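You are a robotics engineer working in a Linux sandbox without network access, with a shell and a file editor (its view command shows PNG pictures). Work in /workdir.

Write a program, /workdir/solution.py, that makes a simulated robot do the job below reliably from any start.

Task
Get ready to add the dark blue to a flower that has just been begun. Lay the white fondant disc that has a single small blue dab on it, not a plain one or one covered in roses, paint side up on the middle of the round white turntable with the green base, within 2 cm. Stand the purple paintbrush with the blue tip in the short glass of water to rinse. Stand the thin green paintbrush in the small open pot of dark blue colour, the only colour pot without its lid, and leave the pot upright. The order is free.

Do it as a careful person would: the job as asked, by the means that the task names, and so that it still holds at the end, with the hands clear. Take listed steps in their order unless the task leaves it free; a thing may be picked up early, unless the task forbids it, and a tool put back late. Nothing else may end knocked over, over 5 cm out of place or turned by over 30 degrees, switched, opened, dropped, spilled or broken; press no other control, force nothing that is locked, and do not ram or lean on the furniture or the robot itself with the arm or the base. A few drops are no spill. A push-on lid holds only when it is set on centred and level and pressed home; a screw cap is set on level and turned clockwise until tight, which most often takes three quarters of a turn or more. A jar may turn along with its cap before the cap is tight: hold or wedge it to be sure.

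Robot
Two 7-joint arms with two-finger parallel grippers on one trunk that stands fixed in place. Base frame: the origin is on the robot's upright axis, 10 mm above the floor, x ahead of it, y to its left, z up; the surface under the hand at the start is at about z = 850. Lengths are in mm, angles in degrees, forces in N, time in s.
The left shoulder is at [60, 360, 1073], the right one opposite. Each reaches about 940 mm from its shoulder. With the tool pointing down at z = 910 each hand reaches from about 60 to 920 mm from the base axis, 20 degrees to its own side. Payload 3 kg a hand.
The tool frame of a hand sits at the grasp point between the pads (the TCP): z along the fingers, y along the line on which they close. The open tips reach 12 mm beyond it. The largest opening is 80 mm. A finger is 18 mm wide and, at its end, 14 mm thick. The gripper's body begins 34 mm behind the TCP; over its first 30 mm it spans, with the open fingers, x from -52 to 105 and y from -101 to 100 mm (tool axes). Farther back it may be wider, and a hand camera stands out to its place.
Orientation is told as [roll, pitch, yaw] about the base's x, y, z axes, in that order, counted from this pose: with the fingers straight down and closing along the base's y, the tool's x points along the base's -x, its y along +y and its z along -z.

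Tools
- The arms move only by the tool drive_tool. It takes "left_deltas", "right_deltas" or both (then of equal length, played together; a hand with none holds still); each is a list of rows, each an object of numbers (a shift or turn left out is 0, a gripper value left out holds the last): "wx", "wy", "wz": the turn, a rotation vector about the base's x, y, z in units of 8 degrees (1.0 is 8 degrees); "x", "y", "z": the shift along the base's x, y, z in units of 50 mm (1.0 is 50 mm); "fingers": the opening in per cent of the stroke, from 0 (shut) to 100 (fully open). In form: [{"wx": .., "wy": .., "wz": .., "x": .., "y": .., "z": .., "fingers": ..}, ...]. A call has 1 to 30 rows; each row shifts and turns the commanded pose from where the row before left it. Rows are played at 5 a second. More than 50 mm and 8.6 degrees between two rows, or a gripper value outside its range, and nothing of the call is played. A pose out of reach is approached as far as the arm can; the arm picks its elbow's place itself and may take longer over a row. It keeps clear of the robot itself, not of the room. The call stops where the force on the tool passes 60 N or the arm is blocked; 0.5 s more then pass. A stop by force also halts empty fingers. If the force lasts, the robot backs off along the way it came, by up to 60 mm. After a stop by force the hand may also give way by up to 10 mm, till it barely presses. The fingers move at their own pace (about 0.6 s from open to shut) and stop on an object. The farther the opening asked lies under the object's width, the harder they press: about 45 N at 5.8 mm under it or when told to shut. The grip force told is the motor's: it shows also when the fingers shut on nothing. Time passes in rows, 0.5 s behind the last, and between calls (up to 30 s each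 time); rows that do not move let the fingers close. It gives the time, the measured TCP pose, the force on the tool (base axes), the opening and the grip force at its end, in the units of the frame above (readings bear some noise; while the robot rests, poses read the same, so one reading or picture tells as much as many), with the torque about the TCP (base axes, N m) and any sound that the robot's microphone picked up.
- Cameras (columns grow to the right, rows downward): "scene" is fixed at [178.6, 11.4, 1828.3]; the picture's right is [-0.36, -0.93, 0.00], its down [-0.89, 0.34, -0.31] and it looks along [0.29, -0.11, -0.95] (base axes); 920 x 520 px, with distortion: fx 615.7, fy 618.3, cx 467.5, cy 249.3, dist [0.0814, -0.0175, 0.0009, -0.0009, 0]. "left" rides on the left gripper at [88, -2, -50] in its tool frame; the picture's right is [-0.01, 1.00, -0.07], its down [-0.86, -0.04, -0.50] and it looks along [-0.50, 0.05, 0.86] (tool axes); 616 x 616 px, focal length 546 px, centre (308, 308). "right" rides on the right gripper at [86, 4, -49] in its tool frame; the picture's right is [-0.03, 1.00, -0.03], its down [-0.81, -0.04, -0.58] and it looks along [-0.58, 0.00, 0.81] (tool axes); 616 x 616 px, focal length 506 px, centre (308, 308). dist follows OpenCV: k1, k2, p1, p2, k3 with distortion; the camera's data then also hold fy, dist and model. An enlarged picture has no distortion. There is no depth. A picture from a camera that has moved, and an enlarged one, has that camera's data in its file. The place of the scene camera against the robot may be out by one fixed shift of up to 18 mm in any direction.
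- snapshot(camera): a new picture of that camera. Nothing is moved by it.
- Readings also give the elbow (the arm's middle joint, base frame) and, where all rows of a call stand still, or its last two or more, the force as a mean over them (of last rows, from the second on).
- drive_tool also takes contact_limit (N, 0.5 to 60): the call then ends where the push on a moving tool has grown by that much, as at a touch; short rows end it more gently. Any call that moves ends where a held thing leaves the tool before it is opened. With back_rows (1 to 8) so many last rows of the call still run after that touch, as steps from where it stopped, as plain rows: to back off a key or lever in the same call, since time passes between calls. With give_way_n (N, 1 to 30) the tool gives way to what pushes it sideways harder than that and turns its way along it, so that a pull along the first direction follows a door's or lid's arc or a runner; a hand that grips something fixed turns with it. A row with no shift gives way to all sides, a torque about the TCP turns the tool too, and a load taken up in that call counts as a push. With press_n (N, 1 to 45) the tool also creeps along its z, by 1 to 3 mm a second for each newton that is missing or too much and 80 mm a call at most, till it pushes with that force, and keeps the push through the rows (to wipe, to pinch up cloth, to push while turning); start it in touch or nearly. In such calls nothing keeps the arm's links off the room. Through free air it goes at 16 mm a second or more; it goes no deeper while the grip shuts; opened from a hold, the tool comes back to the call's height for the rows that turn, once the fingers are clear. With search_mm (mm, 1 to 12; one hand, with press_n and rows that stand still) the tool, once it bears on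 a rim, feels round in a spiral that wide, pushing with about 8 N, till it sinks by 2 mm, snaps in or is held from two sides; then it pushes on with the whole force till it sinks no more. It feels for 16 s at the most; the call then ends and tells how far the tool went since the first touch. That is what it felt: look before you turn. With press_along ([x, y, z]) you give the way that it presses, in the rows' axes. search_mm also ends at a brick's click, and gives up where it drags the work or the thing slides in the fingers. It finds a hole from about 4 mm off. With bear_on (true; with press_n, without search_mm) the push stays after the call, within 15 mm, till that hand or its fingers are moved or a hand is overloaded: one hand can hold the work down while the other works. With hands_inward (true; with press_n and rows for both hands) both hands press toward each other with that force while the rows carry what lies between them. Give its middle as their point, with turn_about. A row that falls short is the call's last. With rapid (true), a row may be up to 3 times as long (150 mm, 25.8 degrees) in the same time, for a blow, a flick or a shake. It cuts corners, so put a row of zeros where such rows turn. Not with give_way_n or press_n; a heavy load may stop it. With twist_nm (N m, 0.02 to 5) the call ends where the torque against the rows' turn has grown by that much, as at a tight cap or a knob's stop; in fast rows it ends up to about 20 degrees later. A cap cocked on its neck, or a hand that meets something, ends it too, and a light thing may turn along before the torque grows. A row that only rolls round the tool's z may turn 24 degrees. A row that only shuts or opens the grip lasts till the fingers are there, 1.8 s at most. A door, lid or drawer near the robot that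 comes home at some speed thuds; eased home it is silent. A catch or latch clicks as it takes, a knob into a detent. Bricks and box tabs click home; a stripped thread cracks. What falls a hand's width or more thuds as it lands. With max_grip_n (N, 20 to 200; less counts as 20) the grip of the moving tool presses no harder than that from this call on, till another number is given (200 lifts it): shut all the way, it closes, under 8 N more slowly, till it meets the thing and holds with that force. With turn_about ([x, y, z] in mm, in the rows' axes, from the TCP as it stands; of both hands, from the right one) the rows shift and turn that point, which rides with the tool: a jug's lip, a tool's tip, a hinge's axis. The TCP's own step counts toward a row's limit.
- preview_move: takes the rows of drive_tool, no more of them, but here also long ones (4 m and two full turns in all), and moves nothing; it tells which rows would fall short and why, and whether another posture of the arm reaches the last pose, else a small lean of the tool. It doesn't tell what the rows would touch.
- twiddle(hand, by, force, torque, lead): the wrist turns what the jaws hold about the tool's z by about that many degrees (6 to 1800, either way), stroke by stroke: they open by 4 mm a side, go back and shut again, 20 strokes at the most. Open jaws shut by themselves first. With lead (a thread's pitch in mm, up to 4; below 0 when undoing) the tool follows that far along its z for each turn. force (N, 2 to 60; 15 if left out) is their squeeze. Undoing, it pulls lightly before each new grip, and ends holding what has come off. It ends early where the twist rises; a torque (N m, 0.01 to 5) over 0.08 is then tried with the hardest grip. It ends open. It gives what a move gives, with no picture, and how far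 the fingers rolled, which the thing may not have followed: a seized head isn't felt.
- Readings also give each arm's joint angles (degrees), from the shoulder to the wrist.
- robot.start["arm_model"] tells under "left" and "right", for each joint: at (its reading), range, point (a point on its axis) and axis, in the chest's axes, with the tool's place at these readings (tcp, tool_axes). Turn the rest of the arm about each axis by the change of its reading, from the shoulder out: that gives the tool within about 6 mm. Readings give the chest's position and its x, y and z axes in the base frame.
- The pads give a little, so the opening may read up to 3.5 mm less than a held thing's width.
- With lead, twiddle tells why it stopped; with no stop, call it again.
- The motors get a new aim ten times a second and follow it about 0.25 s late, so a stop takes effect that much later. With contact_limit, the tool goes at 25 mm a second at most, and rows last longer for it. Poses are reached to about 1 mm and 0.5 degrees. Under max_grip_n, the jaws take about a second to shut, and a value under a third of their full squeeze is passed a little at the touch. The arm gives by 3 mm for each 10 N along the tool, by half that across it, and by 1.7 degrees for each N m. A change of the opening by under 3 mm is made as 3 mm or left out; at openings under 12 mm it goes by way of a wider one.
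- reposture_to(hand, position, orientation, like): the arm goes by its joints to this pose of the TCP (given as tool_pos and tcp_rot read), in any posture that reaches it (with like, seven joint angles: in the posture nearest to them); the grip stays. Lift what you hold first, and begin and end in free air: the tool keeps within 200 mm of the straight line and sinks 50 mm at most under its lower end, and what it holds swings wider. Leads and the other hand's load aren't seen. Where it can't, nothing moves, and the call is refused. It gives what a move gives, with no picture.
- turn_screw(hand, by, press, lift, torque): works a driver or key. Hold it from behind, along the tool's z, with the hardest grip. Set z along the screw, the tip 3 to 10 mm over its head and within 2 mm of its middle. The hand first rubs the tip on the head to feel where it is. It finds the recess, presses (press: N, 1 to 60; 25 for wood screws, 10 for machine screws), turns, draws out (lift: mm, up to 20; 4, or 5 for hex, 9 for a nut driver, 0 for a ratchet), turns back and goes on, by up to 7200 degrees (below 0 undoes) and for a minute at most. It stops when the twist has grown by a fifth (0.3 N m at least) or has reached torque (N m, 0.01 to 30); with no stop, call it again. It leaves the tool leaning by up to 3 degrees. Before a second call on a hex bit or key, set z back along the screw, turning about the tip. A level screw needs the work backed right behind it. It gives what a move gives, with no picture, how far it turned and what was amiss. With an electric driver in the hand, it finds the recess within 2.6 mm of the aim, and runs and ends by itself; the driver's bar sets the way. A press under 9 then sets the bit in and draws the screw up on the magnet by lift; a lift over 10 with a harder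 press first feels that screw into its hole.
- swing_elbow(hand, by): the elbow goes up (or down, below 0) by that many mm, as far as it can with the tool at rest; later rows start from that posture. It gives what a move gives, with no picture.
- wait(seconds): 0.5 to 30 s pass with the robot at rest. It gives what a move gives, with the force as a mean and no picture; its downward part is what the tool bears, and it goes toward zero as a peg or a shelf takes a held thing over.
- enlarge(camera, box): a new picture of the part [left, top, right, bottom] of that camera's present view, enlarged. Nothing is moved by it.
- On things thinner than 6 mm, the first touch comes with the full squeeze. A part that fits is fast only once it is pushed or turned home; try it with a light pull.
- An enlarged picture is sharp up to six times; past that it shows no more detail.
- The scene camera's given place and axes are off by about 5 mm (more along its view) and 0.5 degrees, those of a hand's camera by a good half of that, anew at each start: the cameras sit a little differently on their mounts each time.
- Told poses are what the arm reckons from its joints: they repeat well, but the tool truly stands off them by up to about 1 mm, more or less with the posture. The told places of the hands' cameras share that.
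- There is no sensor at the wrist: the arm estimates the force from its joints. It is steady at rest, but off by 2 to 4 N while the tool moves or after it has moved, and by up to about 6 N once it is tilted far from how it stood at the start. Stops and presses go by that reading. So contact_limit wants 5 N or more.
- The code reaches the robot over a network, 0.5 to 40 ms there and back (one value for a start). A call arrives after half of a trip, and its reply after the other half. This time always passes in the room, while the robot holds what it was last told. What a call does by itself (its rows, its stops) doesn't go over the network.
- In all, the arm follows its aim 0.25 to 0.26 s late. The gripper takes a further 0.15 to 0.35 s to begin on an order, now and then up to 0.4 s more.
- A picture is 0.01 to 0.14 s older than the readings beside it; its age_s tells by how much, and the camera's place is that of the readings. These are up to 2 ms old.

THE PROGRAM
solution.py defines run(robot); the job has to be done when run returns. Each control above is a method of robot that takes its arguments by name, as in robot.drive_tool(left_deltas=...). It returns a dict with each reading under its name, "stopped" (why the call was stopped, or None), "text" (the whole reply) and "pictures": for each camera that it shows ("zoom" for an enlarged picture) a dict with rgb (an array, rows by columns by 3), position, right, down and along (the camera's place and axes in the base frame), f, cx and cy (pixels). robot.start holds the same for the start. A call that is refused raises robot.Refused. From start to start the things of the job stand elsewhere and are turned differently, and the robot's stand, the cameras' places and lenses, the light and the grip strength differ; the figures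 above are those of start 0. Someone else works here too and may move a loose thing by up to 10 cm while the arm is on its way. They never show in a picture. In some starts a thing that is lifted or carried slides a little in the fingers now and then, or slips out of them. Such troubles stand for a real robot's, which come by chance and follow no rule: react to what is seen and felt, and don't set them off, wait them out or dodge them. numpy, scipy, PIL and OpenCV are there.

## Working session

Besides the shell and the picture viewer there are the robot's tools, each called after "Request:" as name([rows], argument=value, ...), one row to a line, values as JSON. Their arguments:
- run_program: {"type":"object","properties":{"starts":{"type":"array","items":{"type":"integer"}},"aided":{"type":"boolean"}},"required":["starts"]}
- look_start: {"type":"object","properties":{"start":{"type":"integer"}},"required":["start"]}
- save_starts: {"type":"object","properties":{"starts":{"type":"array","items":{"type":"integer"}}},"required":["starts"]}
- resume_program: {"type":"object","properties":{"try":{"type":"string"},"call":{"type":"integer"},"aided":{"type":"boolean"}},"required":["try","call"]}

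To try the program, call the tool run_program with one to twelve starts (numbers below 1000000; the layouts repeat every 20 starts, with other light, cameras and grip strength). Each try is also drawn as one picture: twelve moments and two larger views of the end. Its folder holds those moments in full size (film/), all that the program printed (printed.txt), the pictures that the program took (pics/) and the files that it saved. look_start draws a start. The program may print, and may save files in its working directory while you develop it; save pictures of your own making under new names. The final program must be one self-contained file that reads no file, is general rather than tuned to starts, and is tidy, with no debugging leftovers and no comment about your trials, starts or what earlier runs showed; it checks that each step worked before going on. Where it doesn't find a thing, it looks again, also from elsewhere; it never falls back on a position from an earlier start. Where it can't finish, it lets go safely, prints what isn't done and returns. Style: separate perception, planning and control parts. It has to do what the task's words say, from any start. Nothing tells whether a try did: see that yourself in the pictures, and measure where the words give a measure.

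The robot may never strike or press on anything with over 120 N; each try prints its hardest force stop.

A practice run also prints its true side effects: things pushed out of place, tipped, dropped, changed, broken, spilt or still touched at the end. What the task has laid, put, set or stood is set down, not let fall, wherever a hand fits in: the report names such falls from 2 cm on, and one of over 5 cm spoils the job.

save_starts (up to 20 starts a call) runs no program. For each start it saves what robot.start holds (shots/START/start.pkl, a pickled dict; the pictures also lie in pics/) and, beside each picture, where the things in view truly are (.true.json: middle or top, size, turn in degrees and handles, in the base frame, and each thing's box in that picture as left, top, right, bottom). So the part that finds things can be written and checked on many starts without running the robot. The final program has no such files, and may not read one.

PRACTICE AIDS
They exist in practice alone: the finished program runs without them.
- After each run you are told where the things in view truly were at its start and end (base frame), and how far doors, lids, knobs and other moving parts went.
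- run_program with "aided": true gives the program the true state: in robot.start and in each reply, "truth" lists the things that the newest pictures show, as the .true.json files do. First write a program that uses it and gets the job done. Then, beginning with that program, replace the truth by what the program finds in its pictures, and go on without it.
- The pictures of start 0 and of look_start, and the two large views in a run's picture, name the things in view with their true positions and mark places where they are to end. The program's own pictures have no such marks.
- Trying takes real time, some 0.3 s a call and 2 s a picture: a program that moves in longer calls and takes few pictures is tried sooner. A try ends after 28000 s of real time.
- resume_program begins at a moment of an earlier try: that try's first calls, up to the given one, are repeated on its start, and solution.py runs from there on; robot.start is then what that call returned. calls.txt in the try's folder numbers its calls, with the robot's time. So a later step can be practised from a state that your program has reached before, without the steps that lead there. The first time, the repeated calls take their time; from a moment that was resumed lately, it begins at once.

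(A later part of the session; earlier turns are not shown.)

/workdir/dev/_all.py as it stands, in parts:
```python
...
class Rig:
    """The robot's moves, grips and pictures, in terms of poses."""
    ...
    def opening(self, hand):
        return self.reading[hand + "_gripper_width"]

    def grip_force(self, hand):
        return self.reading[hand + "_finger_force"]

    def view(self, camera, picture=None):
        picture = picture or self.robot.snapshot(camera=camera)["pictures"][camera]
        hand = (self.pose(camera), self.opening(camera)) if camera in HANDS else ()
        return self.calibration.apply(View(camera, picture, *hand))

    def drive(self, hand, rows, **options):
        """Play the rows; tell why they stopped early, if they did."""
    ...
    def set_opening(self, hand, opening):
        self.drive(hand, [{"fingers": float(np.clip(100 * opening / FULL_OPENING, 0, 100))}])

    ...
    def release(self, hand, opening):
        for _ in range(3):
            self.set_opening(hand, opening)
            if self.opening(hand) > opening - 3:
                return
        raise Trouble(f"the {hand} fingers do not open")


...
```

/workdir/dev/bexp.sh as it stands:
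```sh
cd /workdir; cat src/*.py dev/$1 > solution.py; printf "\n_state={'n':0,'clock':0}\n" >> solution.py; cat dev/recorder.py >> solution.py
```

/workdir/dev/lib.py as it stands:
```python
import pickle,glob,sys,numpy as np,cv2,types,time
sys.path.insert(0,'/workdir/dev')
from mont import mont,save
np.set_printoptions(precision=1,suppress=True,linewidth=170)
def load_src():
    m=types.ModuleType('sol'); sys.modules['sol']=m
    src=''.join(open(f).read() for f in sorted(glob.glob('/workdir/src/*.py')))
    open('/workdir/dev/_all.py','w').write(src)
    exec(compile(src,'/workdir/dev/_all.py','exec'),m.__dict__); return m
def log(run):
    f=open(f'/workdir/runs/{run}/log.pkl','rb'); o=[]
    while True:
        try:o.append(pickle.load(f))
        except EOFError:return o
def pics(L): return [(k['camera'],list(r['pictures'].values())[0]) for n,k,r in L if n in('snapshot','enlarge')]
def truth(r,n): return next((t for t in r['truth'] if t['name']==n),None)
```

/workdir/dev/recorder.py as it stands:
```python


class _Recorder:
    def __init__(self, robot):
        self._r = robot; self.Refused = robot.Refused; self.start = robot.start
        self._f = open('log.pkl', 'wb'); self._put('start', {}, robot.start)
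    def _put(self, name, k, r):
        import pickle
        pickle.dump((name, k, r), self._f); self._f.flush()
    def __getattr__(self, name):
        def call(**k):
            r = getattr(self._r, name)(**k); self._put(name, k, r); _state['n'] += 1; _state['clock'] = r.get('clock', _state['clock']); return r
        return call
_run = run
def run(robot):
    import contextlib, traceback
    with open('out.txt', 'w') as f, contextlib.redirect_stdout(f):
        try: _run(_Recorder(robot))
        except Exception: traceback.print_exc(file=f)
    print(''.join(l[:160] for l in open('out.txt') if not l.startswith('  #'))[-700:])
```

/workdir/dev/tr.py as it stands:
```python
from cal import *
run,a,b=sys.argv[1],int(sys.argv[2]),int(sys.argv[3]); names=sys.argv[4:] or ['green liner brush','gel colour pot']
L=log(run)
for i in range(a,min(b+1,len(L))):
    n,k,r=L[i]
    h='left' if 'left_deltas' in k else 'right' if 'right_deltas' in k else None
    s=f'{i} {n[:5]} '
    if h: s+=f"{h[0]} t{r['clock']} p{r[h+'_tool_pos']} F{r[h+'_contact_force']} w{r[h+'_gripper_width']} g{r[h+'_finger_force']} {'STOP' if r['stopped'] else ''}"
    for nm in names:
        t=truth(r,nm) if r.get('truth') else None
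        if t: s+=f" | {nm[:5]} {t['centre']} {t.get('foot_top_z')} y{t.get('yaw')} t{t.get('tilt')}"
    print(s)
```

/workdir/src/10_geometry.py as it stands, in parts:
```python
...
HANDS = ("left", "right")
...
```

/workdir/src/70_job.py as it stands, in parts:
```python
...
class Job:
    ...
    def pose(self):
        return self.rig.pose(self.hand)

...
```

```bash
cd /workdir/runs; for s in 0 2 4; do echo == $s; grep -n "INJECT\|locate(dab\|shows_dab\|pass_on\|turn_over\|RAISED\|set_aside" 038_start$s/out.txt | cut -c1-150; done; echo == 6; grep -v "ring " 038_start6/out.txt | cut -c1-170 | head -90
```

```text
== 0
2:  #23 59.4 locate(dabbed disc) -> dabbed disc[545.5, 39.6, 854.1] s1.36
5:  #27 69.6 offset_in_sight RAISED the dabbed disc is not under the hand
7:  #33 77.8 locate(dabbed disc) -> dabbed disc[542.0, 122.9, 854.1] s1.37
17:INJECT 100 [ 542. -251.  937.]
19:  #56 119.1 locate(dabbed disc) -> dabbed disc[568.4, -222.4, 854.1] s1.12 OVERTURNED
28:  #76 160.3 shows_dab(left) -> True
30:  #87 176.6 pass_on(P[600.0, 100.0) -> None
31:  #87 176.6 turn_over() -> None
32:  #87 176.6 choose_delivery RAISED the dabbed disc has to be taken in another way
34:  #92 187.9 locate(dabbed disc) -> dabbed disc[524.3, 48.1, 854.1] s1.37
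== 2
2:  #23 60.0 locate(dabbed disc) -> dabbed disc[539.1, -23.6, 857.4] s1.37
12:INJECT 87 [ 511. -190.  939.]
14:  #42 93.7 locate(dabbed disc) -> dabbed disc[516.9, -168.4, 857.4] s1.38 OVERTURNED
23:  #59 129.7 shows_dab(left) -> True
25:  #70 146.1 pass_on(P[440.0, 9.2, ) -> None
26:  #70 146.1 turn_over() -> None
42:  #104 223.2 set_aside() -> None
== 4
2:  #23 59.4 locate(dabbed disc) -> dabbed disc[498.3, 109.1, 866.8] s1.37
12:INJECT 95 [ 560. -217.  952.]
14:  #46 92.4 locate(dabbed disc) -> dabbed disc[580.4, -191.3, 866.8] s1.24 OVERTURNED
23:  #66 130.8 shows_dab(left) -> True
25:  #71 141.8 pass_on(P[600.0, 99.4,) -> None
26:  #71 141.8 turn_over() -> None
27:  #71 141.8 choose_delivery RAISED the dabbed disc has to be taken in another way
30:  #78 158.0 set_aside() -> None
31:  #82 167.5 locate(dabbed disc) -> dabbed disc[420.2, 40.9, 866.8] s1.37
== 6
  #21 38.8 survey() -> None
  #23 58.9 locate(dabbed disc) -> dabbed disc[510.1, 113.7, 872.8] s1.39
  #23 58.9 choose_grasp(dabbed disc[51) -> Choice(0.00,right,P[510.1, 113.7, 880.8] tilt0 yaw-0,True)
  #26 62.6 offset_in_sight(dabbed disc[51) -> [-0.9, 0.0, 0.0]
  #28 65.3 offset_in_sight(dabbed disc[50) -> [-1.0, 0.1, 0.0]
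  #32 71.6 offset_in_sight(dabbed disc[50) -> [-0.5, -0.2, 0.0]
  #34 73.6 grip_disc(right) -> None
  #35 75.3 choose_delivery() -> Choice(0.00,right,P[563.4, -229.9, 929.6] tilt0 yaw-0,True)
INJECT 97 [ 506. -152.  953.]
dabbed disc: injected loss
  #43 89.1 locate(dabbed disc) -> dabbed disc[482.1, -117.0, 872.8] s1.38 OVERTURNED
  #43 89.1 choose_grasp(dabbed disc[48) -> Choice(1.55,left,P[482.7, -117.3, 882.4] tilt12 yaw-24,True)
  #47 97.7 offset_in_sight(dabbed disc[48) -> [1.8, 0.7, 0.0]
  #49 100.5 offset_in_sight RAISED the dabbed disc is not under the hand
dabbed disc: the dabbed disc is not under the hand
  #55 108.7 locate(dabbed disc) -> dabbed disc[503.2, -38.7, 872.8] s1.34 OVERTURNED
  #55 108.7 choose_grasp(dabbed disc[50) -> Choice(0.15,right,P[503.2, -38.7, 880.8] tilt0 yaw-36,True)
  #59 117.6 offset_in_sight(dabbed disc[50) -> [-1.3, 1.6, 0.0]
  #61 120.3 offset_in_sight(dabbed disc[50) -> [-0.5, 0.7, 0.0]
  #65 126.4 offset_in_sight(dabbed disc[50) -> [-1.0, 0.6, 0.0]
  #67 128.5 grip_disc(right) -> None
  #72 142.5 shows_dab(left) -> True
  #75 147.7 grip_disc(left) -> None
  #77 154.6 pass_on RAISED the right hand fell short of its pose
  #77 154.6 turn_over RAISED the right hand fell short of its pose
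dabbed disc: the right hand fell short of its pose
  #155 327.9 locate RAISED the dabbed disc is nowhere to be seen
dabbed disc: the dabbed disc is nowhere to be seen
  #158 338.3 locate(purple brush) -> purple brush[735.2, -11.7, 872.5] way[-0.63, 0.78, 0.0] s1.38
  #158 338.3 choose_grasp(purple brush[7) -> Choice(2.25,right,P[764.7, -48.3, 881.5] tilt5 yaw-51,True)
  #161 343.1 offset_in_sight(purple brush[7) -> [0.5, 0.4, -0.0]
  #163 345.9 offset_in_sight(purple brush[7) -> [0.2, 0.1, 0.0]
  #167 352.4 offset_in_sight(purple brush[7) -> [0.1, 0.1, 0.0]
  #170 354.3 trace_in_hand(purple brush[4) -> Trace(1.0,None)
  #170 354.3 grip_brush(purple brush[4) -> [purple brush[46.8, 0.0, 11.9] way[1.0, -0.0, 0.08] s1.38,None]
  #173 359.2 locate(water glass) -> water glass[609.3, -41.8, 948.8] s1.63
  #174 359.2 trace_in_hand(purple brush[4) -> Trace(-0.25,None)
  #174 359.2 choose_delivery() -> Choice(0.71,right,P[604.9, -16.7, 992.3] tilt60 yaw100,True)
  #177 367.4 trace_in_hand(purple brush[4) -> Trace(1.75,None)
  #179 369.3 check_rim(water glass[60) -> None
  #180 369.3 trace_in_hand(purple brush[4) -> Trace(0.0,None)
  #182 372.3 check_rim(water glass[60) -> None
  #183 372.3 trace_in_hand(purple brush[4) -> Trace(0.0,None)
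  #185 376.1 check_rim(water glass[60) -> None
  #186 377.0 let_go(purple brush[6) -> None
  #189 382.7 locate(water glass) -> water glass[608.7, -42.5, 948.8] s1.37
  #189 382.7 standing(purple brush) -> None
  #191 387.0 standing(purple brush) -> purple brush[605.8, -27.3, 934.0] way[0.1, -0.64, -0.77] s1.00
  #191 387.0 is_done(purple brush) -> True
  #194 393.0 locate(green brush) -> green brush[515.4, 294.7, 872.5] way[-0.09, 1.0, -0.0] s1.34
  #194 393.0 choose_grasp(green brush[51) -> Choice(1.16,left,P[520.2, 243.0, 883.8] tilt36 yaw-85,True)
  #197 399.6 offset_in_sight(green brush[51) -> [-0.5, -0.0, 0.0]
  #199 402.4 offset_in_sight(green brush[51) -> [0.1, 0.0, -0.0]
green brush: stopped in row 5 (left hand): the force on the tool changed by as much as was asked; the commanded pose now lies on the row's line, as far along as the tool 
  #206 414.5 locate(green brush) -> green brush[513.4, 296.3, 872.5] way[-0.09, 1.0, -0.0] s1.24
  #206 414.5 choose_grasp(green brush[51) -> Choice(2.56,left,P[518.1, 244.6, 883.8] tilt36 yaw-85,True)
  #209 421.6 offset_in_sight(green brush[51) -> [1.4, 0.1, 0.0]
  #211 424.4 offset_in_sight(green brush[51) -> [0.3, 0.0, -0.0]
green brush: stopped in row 5 (left hand): the force on the tool changed by as much as was asked; the commanded pose now lies on the row's line, as far along as the tool 
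  #218 437.4 locate(green brush) -> green brush[513.6, 298.5, 872.5] way[-0.09, 1.0, 0.0] s1.23
  #218 437.4 choose_grasp(green brush[51) -> Choice(3.35,left,P[513.6, 297.7, 883.3] tilt22 yaw95,False)
  #222 449.7 offset_in_sight RAISED the green brush is not under the hand
green brush: the green brush is not under the hand
  #228 460.0 locate(green brush) -> green brush[514.8, 298.0, 872.5] way[-0.09, 1.0, -0.0] s1.33
  #228 460.0 choose_grasp(green brush[51) -> Choice(3.66,left,P[518.4, 256.5, 883.7] tilt44 yaw-85,True)
  #231 467.4 offset_in_sight RAISED the green brush is not under the hand
green brush: the green brush is not under the hand
  #237 478.4 locate(green brush) -> green brush[513.5, 298.4, 872.5] way[-0.09, 1.0, -0.0] s1.23
  #237 478.4 choose_grasp(green brush[51) -> Choice(4.14,left,P[510.6, 330.7, 882.7] tilt15 yaw95,False)
  #241 491.0 offset_in_sight RAISED the green brush is not under the hand
green brush: the green brush is not under the hand
  #320 642.1 locate(green brush) -> green brush[514.9, 298.1, 872.5] way[-0.09, 1.0, 0.0] s1.34
  #320 642.1 choose_grasp(green brush[51) -> Choice(4.48,left,P[516.8, 276.7, 881.5] tilt5 yaw-85,True)
  #323 648.9 offset_in_sight(green brush[51) -> [0.1, 0.0, 0.0]
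  #325 651.6 offset_in_sight(green brush[51) -> [0.3, 0.0, -0.0]
  #329 657.5 offset_in_sight(green brush[51) -> [0.3, 0.0, -0.0]
  #332 659.2 trace_in_hand(green brush[20) -> Trace(-1.25,None)
  #332 659.2 grip_brush(green brush[20) -> [green brush[19.4, -0.0, 10.4] way[1.0, 0.0, 0.09] s1.34,None]
  #335 665.1 locate(open colour po) -> open colour pot[618.1, 272.7, 904.8] s1.47
  #336 665.1 trace_in_hand(green brush[19) -> Trace(0.75,None)
  #336 665.1 choose_delivery() -> Choice(0.12,left,P[634.6, 244.1, 955.4] tilt50 yaw-60,True)
  #338 670.1 trace_in_hand(green brush[20) -> Trace(-0.5,None)
  #340 672.3 check_rim(open colour po) -> None
  #341 672.3 trace_in_hand(green brush[19) -> Trace(0.0,None)
  #343 675.4 check_rim(open colour po) -> None
  #344 675.4 trace_in_hand(green brush[19) -> Trace(0.0,None)
  #346 677.6 check_rim(open colour po) -> None
  #347 678.7 let_go(green brush[63) -> None
  #350 684.4 locate(open colour po) -> open colour pot[617.9, 273.5, 904.8] s1.34
  #350 684.4 standing(green brush) -> None
```

View /workdir/runs/038_start6/film.png

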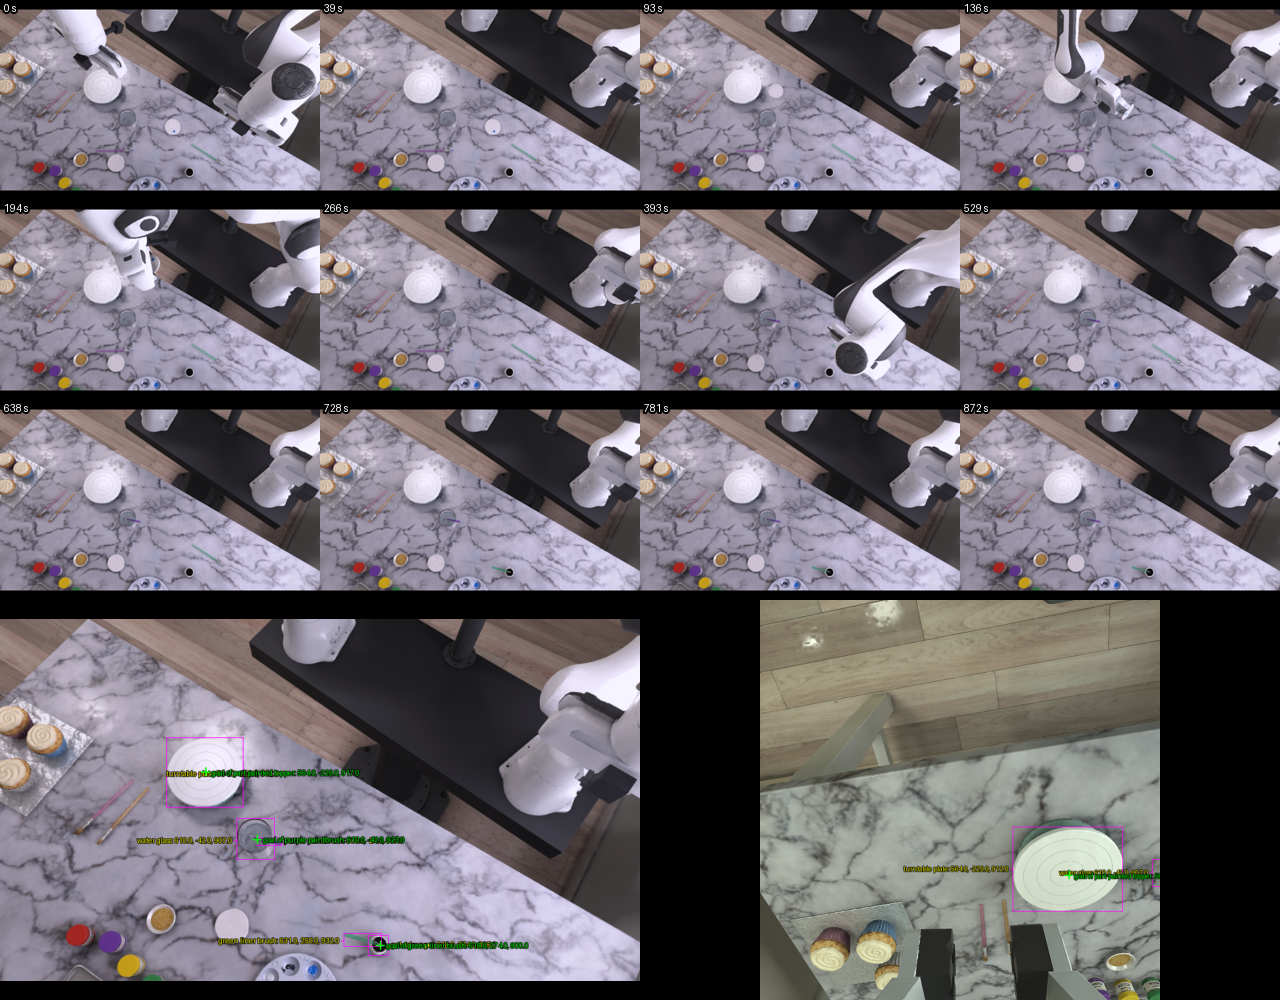

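```bash
cd /workdir/dev; python tr.py 038_start6 66 79 "part-painted topper" | cut -c1-200; echo; python tr.py 038_start0 73 92 "part-painted topper" | cut -c1-200; echo; python tr.py 038_start2 57 78 "part-painted topper" | cut -c1-200; echo;  python tr.py 038_start4 64 78 "part-painted topper" | cut -c1-200; python - <<'E'
from cal import *
L=log('038_start6')
for i in (74,75,76,77,197,199,200,212):
    r=L[i][2]; print(i,{k:v for k,v in r.items() if ('width' in k or 'finger' in k or 'joint an' in k or 'reach' in k or 'sound' in k or 'contact_force' in k)}, [l[:250] for l in r['text'].split('\n') if 'reach' in l or 'sound' in l.lower()])
E
grep -n "RAISED\|^purple\|^green\|choose_grasp" ../runs/038_start2/out.txt | cut -c1-200
```

```text
66 drive r t127.8 p[500.9, -37.1, 879.8] F[0.4, 0.2, 3.2] w66.7 g5.1 STOP | part- [503.0, -39.0, 870.0] [867.0, 872.0] y-40.0 t180
67 drive r t128.5 p[501.0, -37.2, 879.8] F[0.3, 0.3, 0.9] w66.7 g5.1  | part- [503.0, -39.0, 870.0] [867.0, 872.0] y-40.0 t180
68 drive r t130.2 p[500.7, -37.2, 899.8] F[0.1, -0.5, -0.1] w66.7 g4.4  | part- [503.0, -39.0, 890.0] [887.0, 892.0] y-40.0 t180
69 drive r t136.3 p[522.4, 82.8, 1069.4] F[-0.5, -1.8, 0.1] w66.7 g4.9  | part- [525.0, 93.0, 1069.0] [1031.0, 1107.0] y0.0 t90
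70 drive l t137.0 p[299.8, 359.7, 1233.0] F[0.7, -1.2, -0.8] w80.0 g0.1  | part- [525.0, 93.0, 1069.0] [1031.0, 1107.0] y0.0 t90
71 drive l t142.5 p[520.1, 152.9, 1066.8] F[-0.2, 3.4, 0.3] w80.0 g0.1  | part- [525.0, 93.0, 1069.0] [1031.0, 1106.0] y0.0 t90
72 snaps  | part- [525.0, 93.0, 1069.0] [1031.0, 1106.0] y0.0 t90
73 drive l t145.9 p[520.7, 96.8, 1068.5] F[-0.7, 3.7, -2.6] w80.0 g0.0  | part- [525.0, 93.0, 1069.0] [1031.0, 1107.0] y0.0 t90
74 drive l t147.0 p[522.3, 97.7, 1068.8] F[3.6, 1.7, -2.8] w68.5 g2.8  | part- [522.0, 94.0, 1069.0] [1031.0, 1106.0] y0.0 t90
75 drive l t147.7 p[522.3, 97.7, 1068.8] F[3.7, 1.6, -2.8] w68.5 g2.4  | part- [522.0, 94.0, 1069.0] [1031.0, 1106.0] y0.0 t90
76 drive r t150.3 p[518.9, 83.9, 1069.0] F[0.2, -2.1, -0.8] w79.7 g0.0  | part- [520.0, 94.0, 1063.0] [1026.0, 1101.0] y-2.0 t93
77 drive r t154.6 p[304.1, -361.4, 1233.2] F[0.6, -0.2, 1.0] w79.7 g0.0  | part- [520.0, 94.0, 1063.0] [1026.0, 1101.0] y-2.0 t94
78 drive l t160.6 p[299.9, 359.0, 1234.0] F[2.0, -2.4, -0.7] w67.2 g1.1  | part- [305.0, 359.0, 1231.0] [1226.0, 1237.0] y-86.0 t4
79 drive r t164.2 p[528.6, 96.4, 1051.1] F[0.0, 0.1, 0.4] w79.7 g0.0  | part- [304.0, 359.0, 1231.0] [1226.0, 1237.0] y-86.0 t4

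73 drive r t154.2 p[600.2, 79.6, 1049.4] F[1.3, 0.7, 1.0] w65.5 g4.4  | part- [600.0, 91.0, 1050.0] [1002.0, 1098.0] y0.0 t90
74 drive l t154.9 p[300.2, 360.0, 1232.7] F[-0.9, 2.5, -0.2] w80.0 g0.0  | part- [600.0, 91.0, 1050.0] [1002.0, 1098.0] y0.0 t90
75 drive l t160.3 p[600.0, 153.7, 1060.8] F[4.6, -0.4, 0.8] w80.0 g0.1  | part- [601.0, 91.0, 1050.0] [1002.0, 1098.0] y0.0 t90
76 snaps  | part- [601.0, 91.0, 1050.0] [1002.0, 1098.0] y0.0 t90
77 drive l t163.4 p[599.2, 99.4, 1050.6] F[4.3, 0.8, 0.5] w80.0 g0.1  | part- [600.0, 91.0, 1050.0] [1002.0, 1098.0] y0.0 t90
78 drive l t164.6 p[599.3, 99.4, 1050.6] F[4.2, 0.9, 0.5] w68.0 g0.0  | part- [600.0, 91.0, 1050.0] [1002.0, 1098.0] y0.0 t90
79 drive l t165.3 p[599.2, 99.4, 1050.6] F[4.3, 0.8, 0.5] w68.0 g0.0  | part- [600.0, 91.0, 1050.0] [1002.0, 1098.0] y0.0 t90
80 drive l t166.2 p[599.2, 99.4, 1050.6] F[4.3, 0.9, 0.6] w80.0 g0.1  | part- [600.0, 91.0, 1050.0] [1002.0, 1098.0] y0.0 t90
81 drive l t167.4 p[599.2, 99.4, 1050.6] F[4.5, 0.8, 0.4] w62.7 g5.1 STOP | part- [600.0, 91.0, 1050.0] [1002.0, 1098.0] y0.0 t90
82 drive l t168.1 p[599.1, 99.4, 1050.6] F[4.5, 0.9, 0.4] w65.8 g1.9 STOP | part- [600.0, 91.0, 1050.0] [1002.0, 1098.0] y0.0 t90
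83 drive l t169.5 p[599.2, 99.4, 1050.6] F[4.5, 0.8, 0.4] w65.2 g2.2  | part- [600.0, 91.0, 1050.0] [1002.0, 1098.0] y0.0 t90
84 drive l t170.2 p[599.1, 99.4, 1050.6] F[4.5, 0.8, 0.4] w66.0 g0.4 STOP | part- [600.0, 91.0, 1050.0] [1002.0, 1098.0] y0.0 t90
85 drive l t171.5 p[599.1, 99.4, 1050.6] F[4.5, 0.9, 0.5] w65.8 g3.2  | part- [600.0, 91.0, 1050.0] [1002.0, 1098.0] y0.0 t90
86 drive r t172.0 p[600.2, 79.5, 1049.5] F[1.4, 2.1, 1.3] w79.8 g0.0 STOP | part- [600.0, 91.0, 1050.0] [1002.0, 1098.0] y0.0 t90
87 drive r t176.6 p[300.4, -359.8, 1232.9] F[-0.4, 0.7, -1.4] w79.8 g0.0  | part- [525.0, 47.0, 853.0] [850.0, 855.0] y-108.0 t0
88 drive l t182.4 p[301.5, 360.7, 1233.0] F[-0.1, 0.8, -1.3] w65.4 g0.0  | part- [525.0, 47.0, 853.0] [850.0, 855.0] y-108.0 t0
89 drive r t186.1 p[592.5, 86.2, 1036.3] F[0.0, -0.3, -0.2] w79.8 g0.0  | part- [525.0, 47.0, 853.0] [850.0, 855.0] y-108.0 t0
90 snaps  | part- [525.0, 47.0, 853.0] [850.0, 855.0] y-108.0 t0
91 drive r t187.9 p[518.7, 46.1, 1036.9] F[0.4, -1.0, -0.1] w79.8 g0.0  | part- [525.0, 47.0, 853.0] [850.0, 855.0] y-108.0 t0
92 snaps  | part- [525.0, 47.0, 853.0] [850.0, 855.0] y-108.0 t0

57 drive l t123.8 p[300.2, 359.9, 1232.5] F[0.7, 1.1, -0.4] w80.0 g0.1  | part- [439.0, 2.0, 1053.0] [1007.0, 1098.0] y0.0 t90
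58 drive l t129.7 p[440.0, 62.4, 1040.0] F[0.2, 0.5, -0.3] w80.0 g0.0  | part- [439.0, 2.0, 1053.0] [1007.0, 1099.0] y0.0 t90
59 snaps  | part- [439.0, 2.0, 1053.0] [1007.0, 1099.0] y0.0 t90
60 drive l t132.9 p[440.1, 9.3, 1052.6] F[1.9, 0.7, -2.3] w80.0 g0.0  | part- [439.0, 2.0, 1053.0] [1007.0, 1099.0] y0.0 t90
61 drive l t134.1 p[439.3, 9.2, 1053.2] F[-0.3, 0.2, -0.6] w68.2 g1.4  | part- [440.0, 2.0, 1053.0] [1007.0, 1098.0] y0.0 t90
62 drive l t134.8 p[439.3, 9.2, 1053.2] F[-0.4, 0.3, -0.5] w68.2 g1.2  | part- [440.0, 2.0, 1053.0] [1007.0, 1098.0] y0.0 t90
63 drive l t136.0 p[440.1, 9.1, 1053.3] F[1.7, 0.8, -0.7] w80.0 g0.1  | part- [439.0, 2.0, 1053.0] [1007.0, 1099.0] y0.0 t90
64 drive l t136.9 p[439.3, 8.9, 1053.3] F[-1.5, 0.7, -0.4] w64.9 g17.9  | part- [440.0, 1.0, 1053.0] [1007.0, 1099.0] y0.0 t90
65 drive l t137.8 p[439.5, 8.9, 1053.3] F[1.8, 0.6, -0.6] w65.1 g0.2 STOP | part- [440.0, 2.0, 1052.0] [1006.0, 1098.0] y0.0 t90
66 drive l t138.9 p[439.5, 8.9, 1053.2] F[2.0, 0.6, -0.8] w80.0 g0.0  | part- [440.0, 2.0, 1052.0] [1006.0, 1098.0] y0.0 t90
67 drive l t139.8 p[439.4, 8.8, 1053.2] F[1.7, 0.4, -0.6] w65.1 g6.4  | part- [441.0, 2.0, 1052.0] [1006.0, 1098.0] y0.0 t90
68 drive l t140.6 p[439.4, 8.8, 1053.2] F[1.7, 0.3, -0.7] w64.9 g6.1  | part- [441.0, 2.0, 1052.0] [1006.0, 1098.0] y0.0 t90
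69 drive r t141.8 p[439.9, -10.3, 1052.8] F[0.8, -0.7, -1.5] w80.0 g0.0 STOP | part- [441.0, 2.0, 1052.0] [1006.0, 1098.0] y0.0 t90
70 drive r t146.1 p[300.0, -360.7, 1233.3] F[0.1, 0.1, -1.5] w80.0 g0.1  | part- [441.0, 2.0, 1052.0] [1006.0, 1098.0] y0.0 t90
71 drive l t151.9 p[494.8, -277.0, 942.8] F[1.1, 2.1, -0.8] w64.3 g2.3  | part- [496.0, -277.0, 934.0] [932.0, 937.0] y-109.0 t0
72 snaps  | part- [496.0, -276.0, 934.0] [932.0, 937.0] y-109.0 t0
73 drive l t153.5 p[495.9, -275.2, 930.8] F[0.9, 1.5, 0.0] w64.3 g2.1  | part- [497.0, -275.0, 922.0] [920.0, 925.0] y-110.0 t0
74 snaps  | part- [497.0, -275.0, 922.0] [920.0, 925.0] y-110.0 t0
75 drive l t155.7 p[495.7, -275.9, 920.3] F[-0.8, 0.9, 0.4] w64.3 g2.6  | part- [497.0, -276.0, 912.0] [910.0, 914.0] y-110.0 t0
76 drive l t159.0 p[495.7, -275.9, 916.9] F[-0.4, 1.4, 0.5] w64.3 g1.6 STOP | part- [497.0, -275.0, 909.0] [906.0, 911.0] y-110.0 t0
77 drive l t159.7 p[495.5, -276.0, 916.9] F[-0.8, 1.7, 0.2] w64.3 g2.6  | part- [497.0, -276.0, 909.0] [906.0, 911.0] y-110.0 t0
78 drive l t160.8 p[495.5, -276.0, 916.9] F[-0.8, 1.5, -0.1] w80.0 g0.1  | part- [497.0, -276.0, 905.0] [902.0, 907.0] y-110.0 t0

64 drive l t125.3 p[300.0, 360.2, 1233.3] F[-1.3, 1.3, -0.6] w79.9 g0.1  | part- [598.0, 90.0, 1063.0] [1016.0, 1110.0] y-179.0 t90
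65 drive l t130.8 p[599.5, 155.7, 1062.7] F[-0.4, 4.5, 0.3] w79.9 g0.1  | part- [599.0, 90.0, 1063.0] [1016.0, 1110.0] y-179.0 t90
66 snaps  | part- [599.0, 90.0, 1063.0] [1016.0, 1110.0] y-179.0 t90
67 drive l t134.2 p[598.8, 99.2, 1063.0] F[1.4, 4.4, 1.4] w79.9 g0.1  | part- [599.0, 90.0, 1063.0] [1016.0, 1110.0] y-179.0 t90
68 drive l t135.5 p[598.7, 99.0, 1062.7] F[0.6, 2.6, 0.8] w67.7 g7.9  | part- [599.0, 90.0, 1063.0] [1016.0, 1110.0] y-179.0 t90
69 drive l t136.2 p[598.7, 99.0, 1062.7] F[0.6, 2.6, 0.7] w67.7 g7.9  | part- [599.0, 90.0, 1063.0] [1016.0, 1110.0] y-179.0 t90
70 drive r t137.2 p[599.8, 79.6, 1062.1] F[1.0, 0.8, -1.5] w79.9 g0.1 STOP | part- [599.0, 90.0, 1063.0] [1016.0, 1110.0] y-179.0 t90
71 drive r t141.8 p[299.2, -359.4, 1232.8] F[1.2, 1.3, -1.4] w79.9 g0.0  | part- [599.0, 90.0, 1063.0] [1016.0, 1110.0] y-179.0 t90
72 drive l t147.7 p[420.2, 40.5, 900.4] F[0.8, 1.0, 0.6] w67.3 g5.7  | part- [420.0, 40.0, 891.0] [889.0, 894.0] y-155.0 t0
73 drive l t149.2 p[420.3, 40.1, 890.5] F[0.9, 1.4, -0.3] w67.3 g6.4  | part- [420.0, 40.0, 881.0] [878.0, 884.0] y-156.0 t1
74 drive l t151.3 p[420.5, 39.9, 880.3] F[-0.9, 0.1, 0.6] w67.3 g5.9  | part- [420.0, 40.0, 871.0] [868.0, 874.0] y-156.0 t1
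75 drive l t153.9 p[420.6, 39.9, 876.4] F[0.4, -1.2, 2.0] w67.3 g6.1 STOP | part- [420.0, 40.0, 867.0] [865.0, 870.0] y-156.0 t1
76 drive l t154.6 p[420.6, 39.9, 876.5] F[0.2, -1.2, 1.6] w67.3 g5.8  | part- [420.0, 40.0, 867.0] [865.0, 870.0] y-156.0 t1
77 drive l t155.7 p[420.5, 39.8, 877.5] F[1.1, 0.0, 0.9] w79.9 g0.1  | part- [420.0, 40.0, 866.0] [864.0, 869.0] y-156.0 t0
78 drive l t158.0 p[419.4, 39.6, 932.6] F[-0.4, 0.0, 0.4] w79.9 g0.1  | part- [420.0, 40.0, 866.0] [864.0, 869.0] y-156.0 t0
74 {'left_contact_force': [3.6, 1.7, -2.8], 'left_gripper_width': 68.5, 'left_finger_force': 2.8, 'left_joint angles': [17.6, 3.8, -9.9, 137.0, 96.5, 85.4, 38.9], 'right_contact_force': [-4.4, -2.1, -0.3], 'right_gripper_width': 66.9, 'right_finger_force': 6.0, 'right_joint angles': [10.5, 13.2, 20.9, 124.5, 110.7, 66.2, -52.6]} []
75 {'left_contact_force': [3.7, 1.6, -2.8], 'left_gripper_width': 68.5, 'left_finger_force': 2.4, 'left_joint angles': [17.6, 3.8, -9.9, 137.0, 96.5, 85.3, 38.9], 'right_contact_force': [-4.5, -2.0, -0.3], 'right_gripper_width': 66.9, 'right_finger_force': 5.8, 'right_joint angles': [10.5, 13.2, 20.9, 124.5, 110.7, 66.2, -52.6]} []
76 {'left_contact_force': [-0.3, 2.1, -2.1], 'left_gripper_width': 67.2, 'left_finger_force': 0.8, 'left_joint angles': [17.6, 3.7, -9.8, 137.2, 96.4, 85.4, 38.9], 'right_contact_force': [0.2, -2.1, -0.8], 'right_gripper_width': 79.7, 'right_finger_force': 0.0, 'right_joint angles': [10.5, 13.1, 21.0, 124.7, 110.8, 66.2, -52.7]} []
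77 {'left_contact_force': [-1.4, 1.5, -2.6], 'left_gripper_width': 67.2, 'left_finger_force': 0.5, 'left_joint angles': [17.6, 3.7, -9.8, 137.2, 96.4, 85.4, 38.9], 'right_contact_force': [0.6, -0.2, 1.0], 'right_gripper_width': 79.7, 'right_finger_force': 0.0, 'right_joint angles': [-16.4, -57.4, 8.5, 140.1, 7.5, 96.8, -10.6]} []
197 {} []
199 {} []
200 {'left_contact_force': [0.2, -1.4, 1.8], 'left_gripper_width': 29.8, 'left_finger_force': 53.8, 'left_joint angles': [18.2, 13.8, 6.3, 128.9, -36.9, 62.7, -35.7], 'right_contact_force': [0.7, -1.3, 0.1], 'right_gripper_width': 18.2, 'right_finger_force': 0.0, 'right_joint angles': [-9.2, -57.5, 5.1, 140.4, 4.0, 96.7, -5.9]} []
212 {'left_contact_force': [0.5, -2.0, 1.5], 'left_gripper_width': 29.4, 'left_finger_force': 66.0, 'left_joint angles': [21.2, 13.6, 3.1, 129.1, -36.0, 62.4, -36.3], 'right_contact_force': [0.4, -0.4, -0.8], 'right_gripper_width': 18.2, 'right_finger_force': 0.0, 'right_joint angles': [-9.2, -57.5, 5.1, 140.4, 4.0, 96.7, -5.9]} []
3:  #23 60.0 choose_grasp(dabbed disc[53) -> Choice(0.02,right,P[539.1, -23.6, 865.4] tilt0 yaw-168,True)
15:  #42 93.7 choose_grasp(dabbed disc[51) -> Choice(2.09,right,P[516.9, -169.2, 867.4] tilt15 yaw90,True)
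36:  #85 184.7 choose_grasp(purple brush[6) -> Choice(4.18,right,P[713.2, -112.2, 867.9] tilt22 yaw121,False)
44:  #106 226.7 choose_grasp(purple brush[4) -> Choice(0.46,right,P[453.8, -43.3, 868.3] tilt30 yaw-59,True)
67:  #143 285.4 choose_grasp(green brush[51) -> Choice(0.02,left,P[516.0, 235.0, 868.3] tilt30 yaw-92,True)
```

```bash
cd /workdir; cat dev/exp_grip6.py; cat dev/exp_grip5.py; grep -l -i "broken" runs/*/*.txt runs/*/*.json 2>/dev/null | head; for d in runs/0[12]*; do if grep -q "exp\|SQ\|def run" $d/solution.py && [ $(wc -l < $d/calls.txt) -lt 110 ]; then echo "== $d"; head -c 500 $d/printed.txt; fi; done | head -120
```

```text
def run(robot):
    R=Rig(robot);H=min(HANDS,key=lambda h:R.pose(h).origin[2]);z0=R.pose(H).origin[2]
    def go(rows,**o):
        s=R.drive(H,rows,**o)
        return f"z{R.pose(H).origin[2]-z0:.1f} Fz{R.reading[H+'_contact_force'][2]:.0f} {R.opening(H)}/{R.grip_force(H):.1f}{'!' if s else ''}"
    def T():
        t=next(t for t in R.reading['truth'] if t['name']=='part-painted topper');return R.pose(H).to_local(t['centre']).round().astype(int).tolist(),t['tilt']
    R.view(H);Z=lambda d,n:[{'z':d/50/n}]*n+[{}]
    go(Z(.8,1))
    for w in (68,67,66,65,65,66,67,68):
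        go(Z(6,3));go([{'fingers':w/.8}],max_grip_n=200)
        print('  #',w,go(Z(-4,4)),'|',go(Z(-2,2)),'|',go(Z(-2,2)),'|',go(Z(-2,2)),'| up',go(Z(24,6)),T())
        go(Z(-20,8));go([{'fingers':100}])
    go([{'z':.5}]*3)

def run(robot):
    R=Rig(robot);H=min(HANDS,key=lambda h:R.pose(h).origin[2])
    def go(rows,**o):
        t=R.reading['clock'];s=R.drive(H,rows,**o)
        return f"{R.opening(H)}/{R.grip_force(H):.0f}{'!' if s else ''}@{R.reading['clock']-t:.1f}"
    F=lambda w:{'fingers':w/.8}
    for w in (67,65,64.5,64):
        print('  #',w,end=': ')
        for _ in range(7 if w<67 else 2):
            a=go([F(w)],max_grip_n=20);b=go([{}]);print(a+(f",{b}" if abs(float(a.split('/')[0])-float(b.split('/')[0]))>.25 else ''),end='  ');go([F(80)])
        print()
    go([{'z':.5}]*3)
== runs/010_start2
fell 30 7 5

== runs/010_start22

== runs/010_start42

== runs/014_start13
^^^^^^^^
  File "solution.py", line 673, in find
    found = find_brushes(view, kind, table_z)
  File "solution.py", line 664, in find_brushes
    brush = read_brush(view, kind, points.mean(0), ways[:, 2])
  File "solution.py", line 643, in read_brush
    signs.append(in_view * (min(bristle[tuft].max(), 0.3) + min(2 * detail[ferrule].mean(), 0.1)))
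                                ~~~~~~~~~~~~~~~~~^^
^^^^^^^^^^^^^^^^^^
  File "solution.py", line 1777, in run
    R.set_opening(H,80);J.travel(g.shifted(40*UP));J.move(g.shifted(12*UP),speed=20)
                        ~~~~~~~~^^^^^^^^^^^^^^^^^^
  File "solution.py", line 1398, in travel
    self.move(*way, speed=120 if self.hold else 220)
    ~~~~~~~~~^^^^^^^^^^^^^^^^^^^^^^^^^^^^^^^^^^^^^^^
  File "solution.py", line 1393, in move
    self.rig.move(self.hand, self.arms[self.hand], way, speed, guarded)
    ~~~~~~~~~~~~~^^^^^^^^^^^^^^^^^^^^^^^^^^== runs/015_start9
back (most recent call last):
  File "solution.py", line 1814, in run
    try: _run(_Recorder(robot))
         ~~~~^^^^^^^^^^^^^^^^^^
  File "solution.py", line 1777, in run
    R.set_opening(H,80);J.travel(g.shifted(40*UP));J.move(g.shifted(12*UP),speed=20)
                                                   ~~~~~~^^^^^^^^^^^^^^^^^^^^^^^^^^^
  File "solution.py", line 1393, in move
    self.rig.move(self.hand, self.arms[self.hand], way, speed, guarded)
    ~~~~~~~~~~~~~^^^^^^^^^^^^^^^^^^^^^^^^^^== runs/016_start9

== runs/017_start19
  open 80.0 0.1 10.5 0
  grip 64.3 4.3 10.4 0
  lift 64.3 5.2 10.4 0
  wait 64.3 5.2 10.3 0
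  slow 63.0 0.0 88.0 1
  fast 63.0 0.0 87.6 0

== runs/020_start5

== runs/021_start10

== runs/022_start0
moved

== runs/022_start19

== runs/022_start5
  File "solution.py", line 1817, in run
    try: _run(_Recorder(robot))
         ~~~~^^^^^^^^^^^^^^^^^^
  File "solution.py", line 1787, in run
    c0=g.to_local(near(D.centre)['centre'])
                  ~~~~~~~~~~~~~~^^^^^^^^^^
TypeError: 'NoneType' object is not subscriptable
```

```bash
cd /workdir/dev; cat > exp_grip7.py <<'E'

def run(robot):
    R=Rig(robot);H=min(HANDS,key=lambda h:R.pose(h).origin[2])
    for _ in range(2):
        R.set_opening(H,R.opening(H)-3);a=(R.opening(H),R.grip_force(H));R.drive(H,[{}]*3);print(a,R.opening(H),R.grip_force(H))
    R.release(H,80);R.drive(H,[{'z':.5}]*4+[{}]);R.view(H)
E
sh bexp.sh exp_grip7.py
```

```text
(no output)
```

Request:
resume_program(try="033_start128", call=37)

```text
start 128: the program ran to its end; ended at 86 s after 7 calls; force stops 0; side effects: none; picture: runs/039_start128/film.png
truly, at the start (base frame, mm): part-painted topper middle [558.0, -5.0, 854.0], turned -5.0 degrees; turntable top top [493.0, -314.0, 902.0], turned -93.0 degrees; purple paintbrush middle [694.0, -123.0, 856.0], turned -60.0 degrees; water glass middle [429.0, -78.0, 892.0], turned 5.0 degrees; green liner brush middle [521.0, 212.0, 856.0], turned -93.0 degrees; gel colour pot middle [365.0, -166.0, 870.0], turned 76.0 degrees; turntable plate middle [493.0, -314.0, 896.0], turned to -0.0 degrees (shut 0.0, open 360.0); icing turntable middle [493.0, -314.0, 871.0], turned -93.0 degrees; fondant lump middle [680.0, 318.0, 863.0]; orange wash brush middle [654.0, -424.0, 856.0], turned 176.0 degrees; pink dusting brush middle [657.0, -470.0, 856.0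], turned 172.0 degrees; paint palette middle [773.0, 67.0, 859.0], turned -100.0 degrees; cocktail stick middle [813.0, 279.0, 857.0], turned -26.0 degrees; fondant rolling pin middle [726.0, 412.0, 864.0], turned 90.0 degrees; cocktail stick middle [826.0, 273.0, 857.0], turned -26.0 degrees; stick dish middle [832.0, 270.0, 856.0], turned -116.0 degrees
truly, at the end (base frame, mm): part-painted topper middle [558.0, -5.0, 854.0], turned -5.0 degrees; water glass middle [429.0, -78.0, 892.0], turned 5.0 degrees; green liner brush middle [521.0, 212.0, 856.0], turned -93.0 degrees; gel colour pot middle [365.0, -166.0, 870.0], turned 76.0 degrees; paint palette middle [773.0, 67.0, 859.0], turned -100.0 degrees; turntable plate middle [493.0, -314.0, 896.0], turned to -0.0 degrees (shut 0.0, open 360.0); pink lid middle [873.0, -95.0, 886.0], turned -97.0 degrees; gel colour pot middle [873.0, -95.0, 870.0], turned -97.0 degrees; white lid middle [897.0, -38.0, 886.0], turned -79.0 degrees; gel colour pot middle [897.0, -38.0, 870.0], turned -79.0 degrees; fondant lump middle [680.0, 318.0, 863.0]; green lid middle [889.0, -154.0, 886.0], turned -106.0 degrees; gel colour pot middle [889.0, -154.0, 870.0], turned -106.0 degrees; yellow lid middle [881.0, -211.0, 886.0], turned -86.0 degrees; gold dust pan middle [783.0, -309.0, 858.0], turned -51.0 degrees; gel colour pot middle [881.0, -211.0, 870.0], turned -86.0 degrees
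truly, parts that move: turntable plate turns from 0 (shut) to 360 (open) degrees: -0 at the start, -0 to -0 on the way, -0 at the end
(64.4, 8.8) 64.4 9.4
(63.8, 10.1) 63.8 10.8
```

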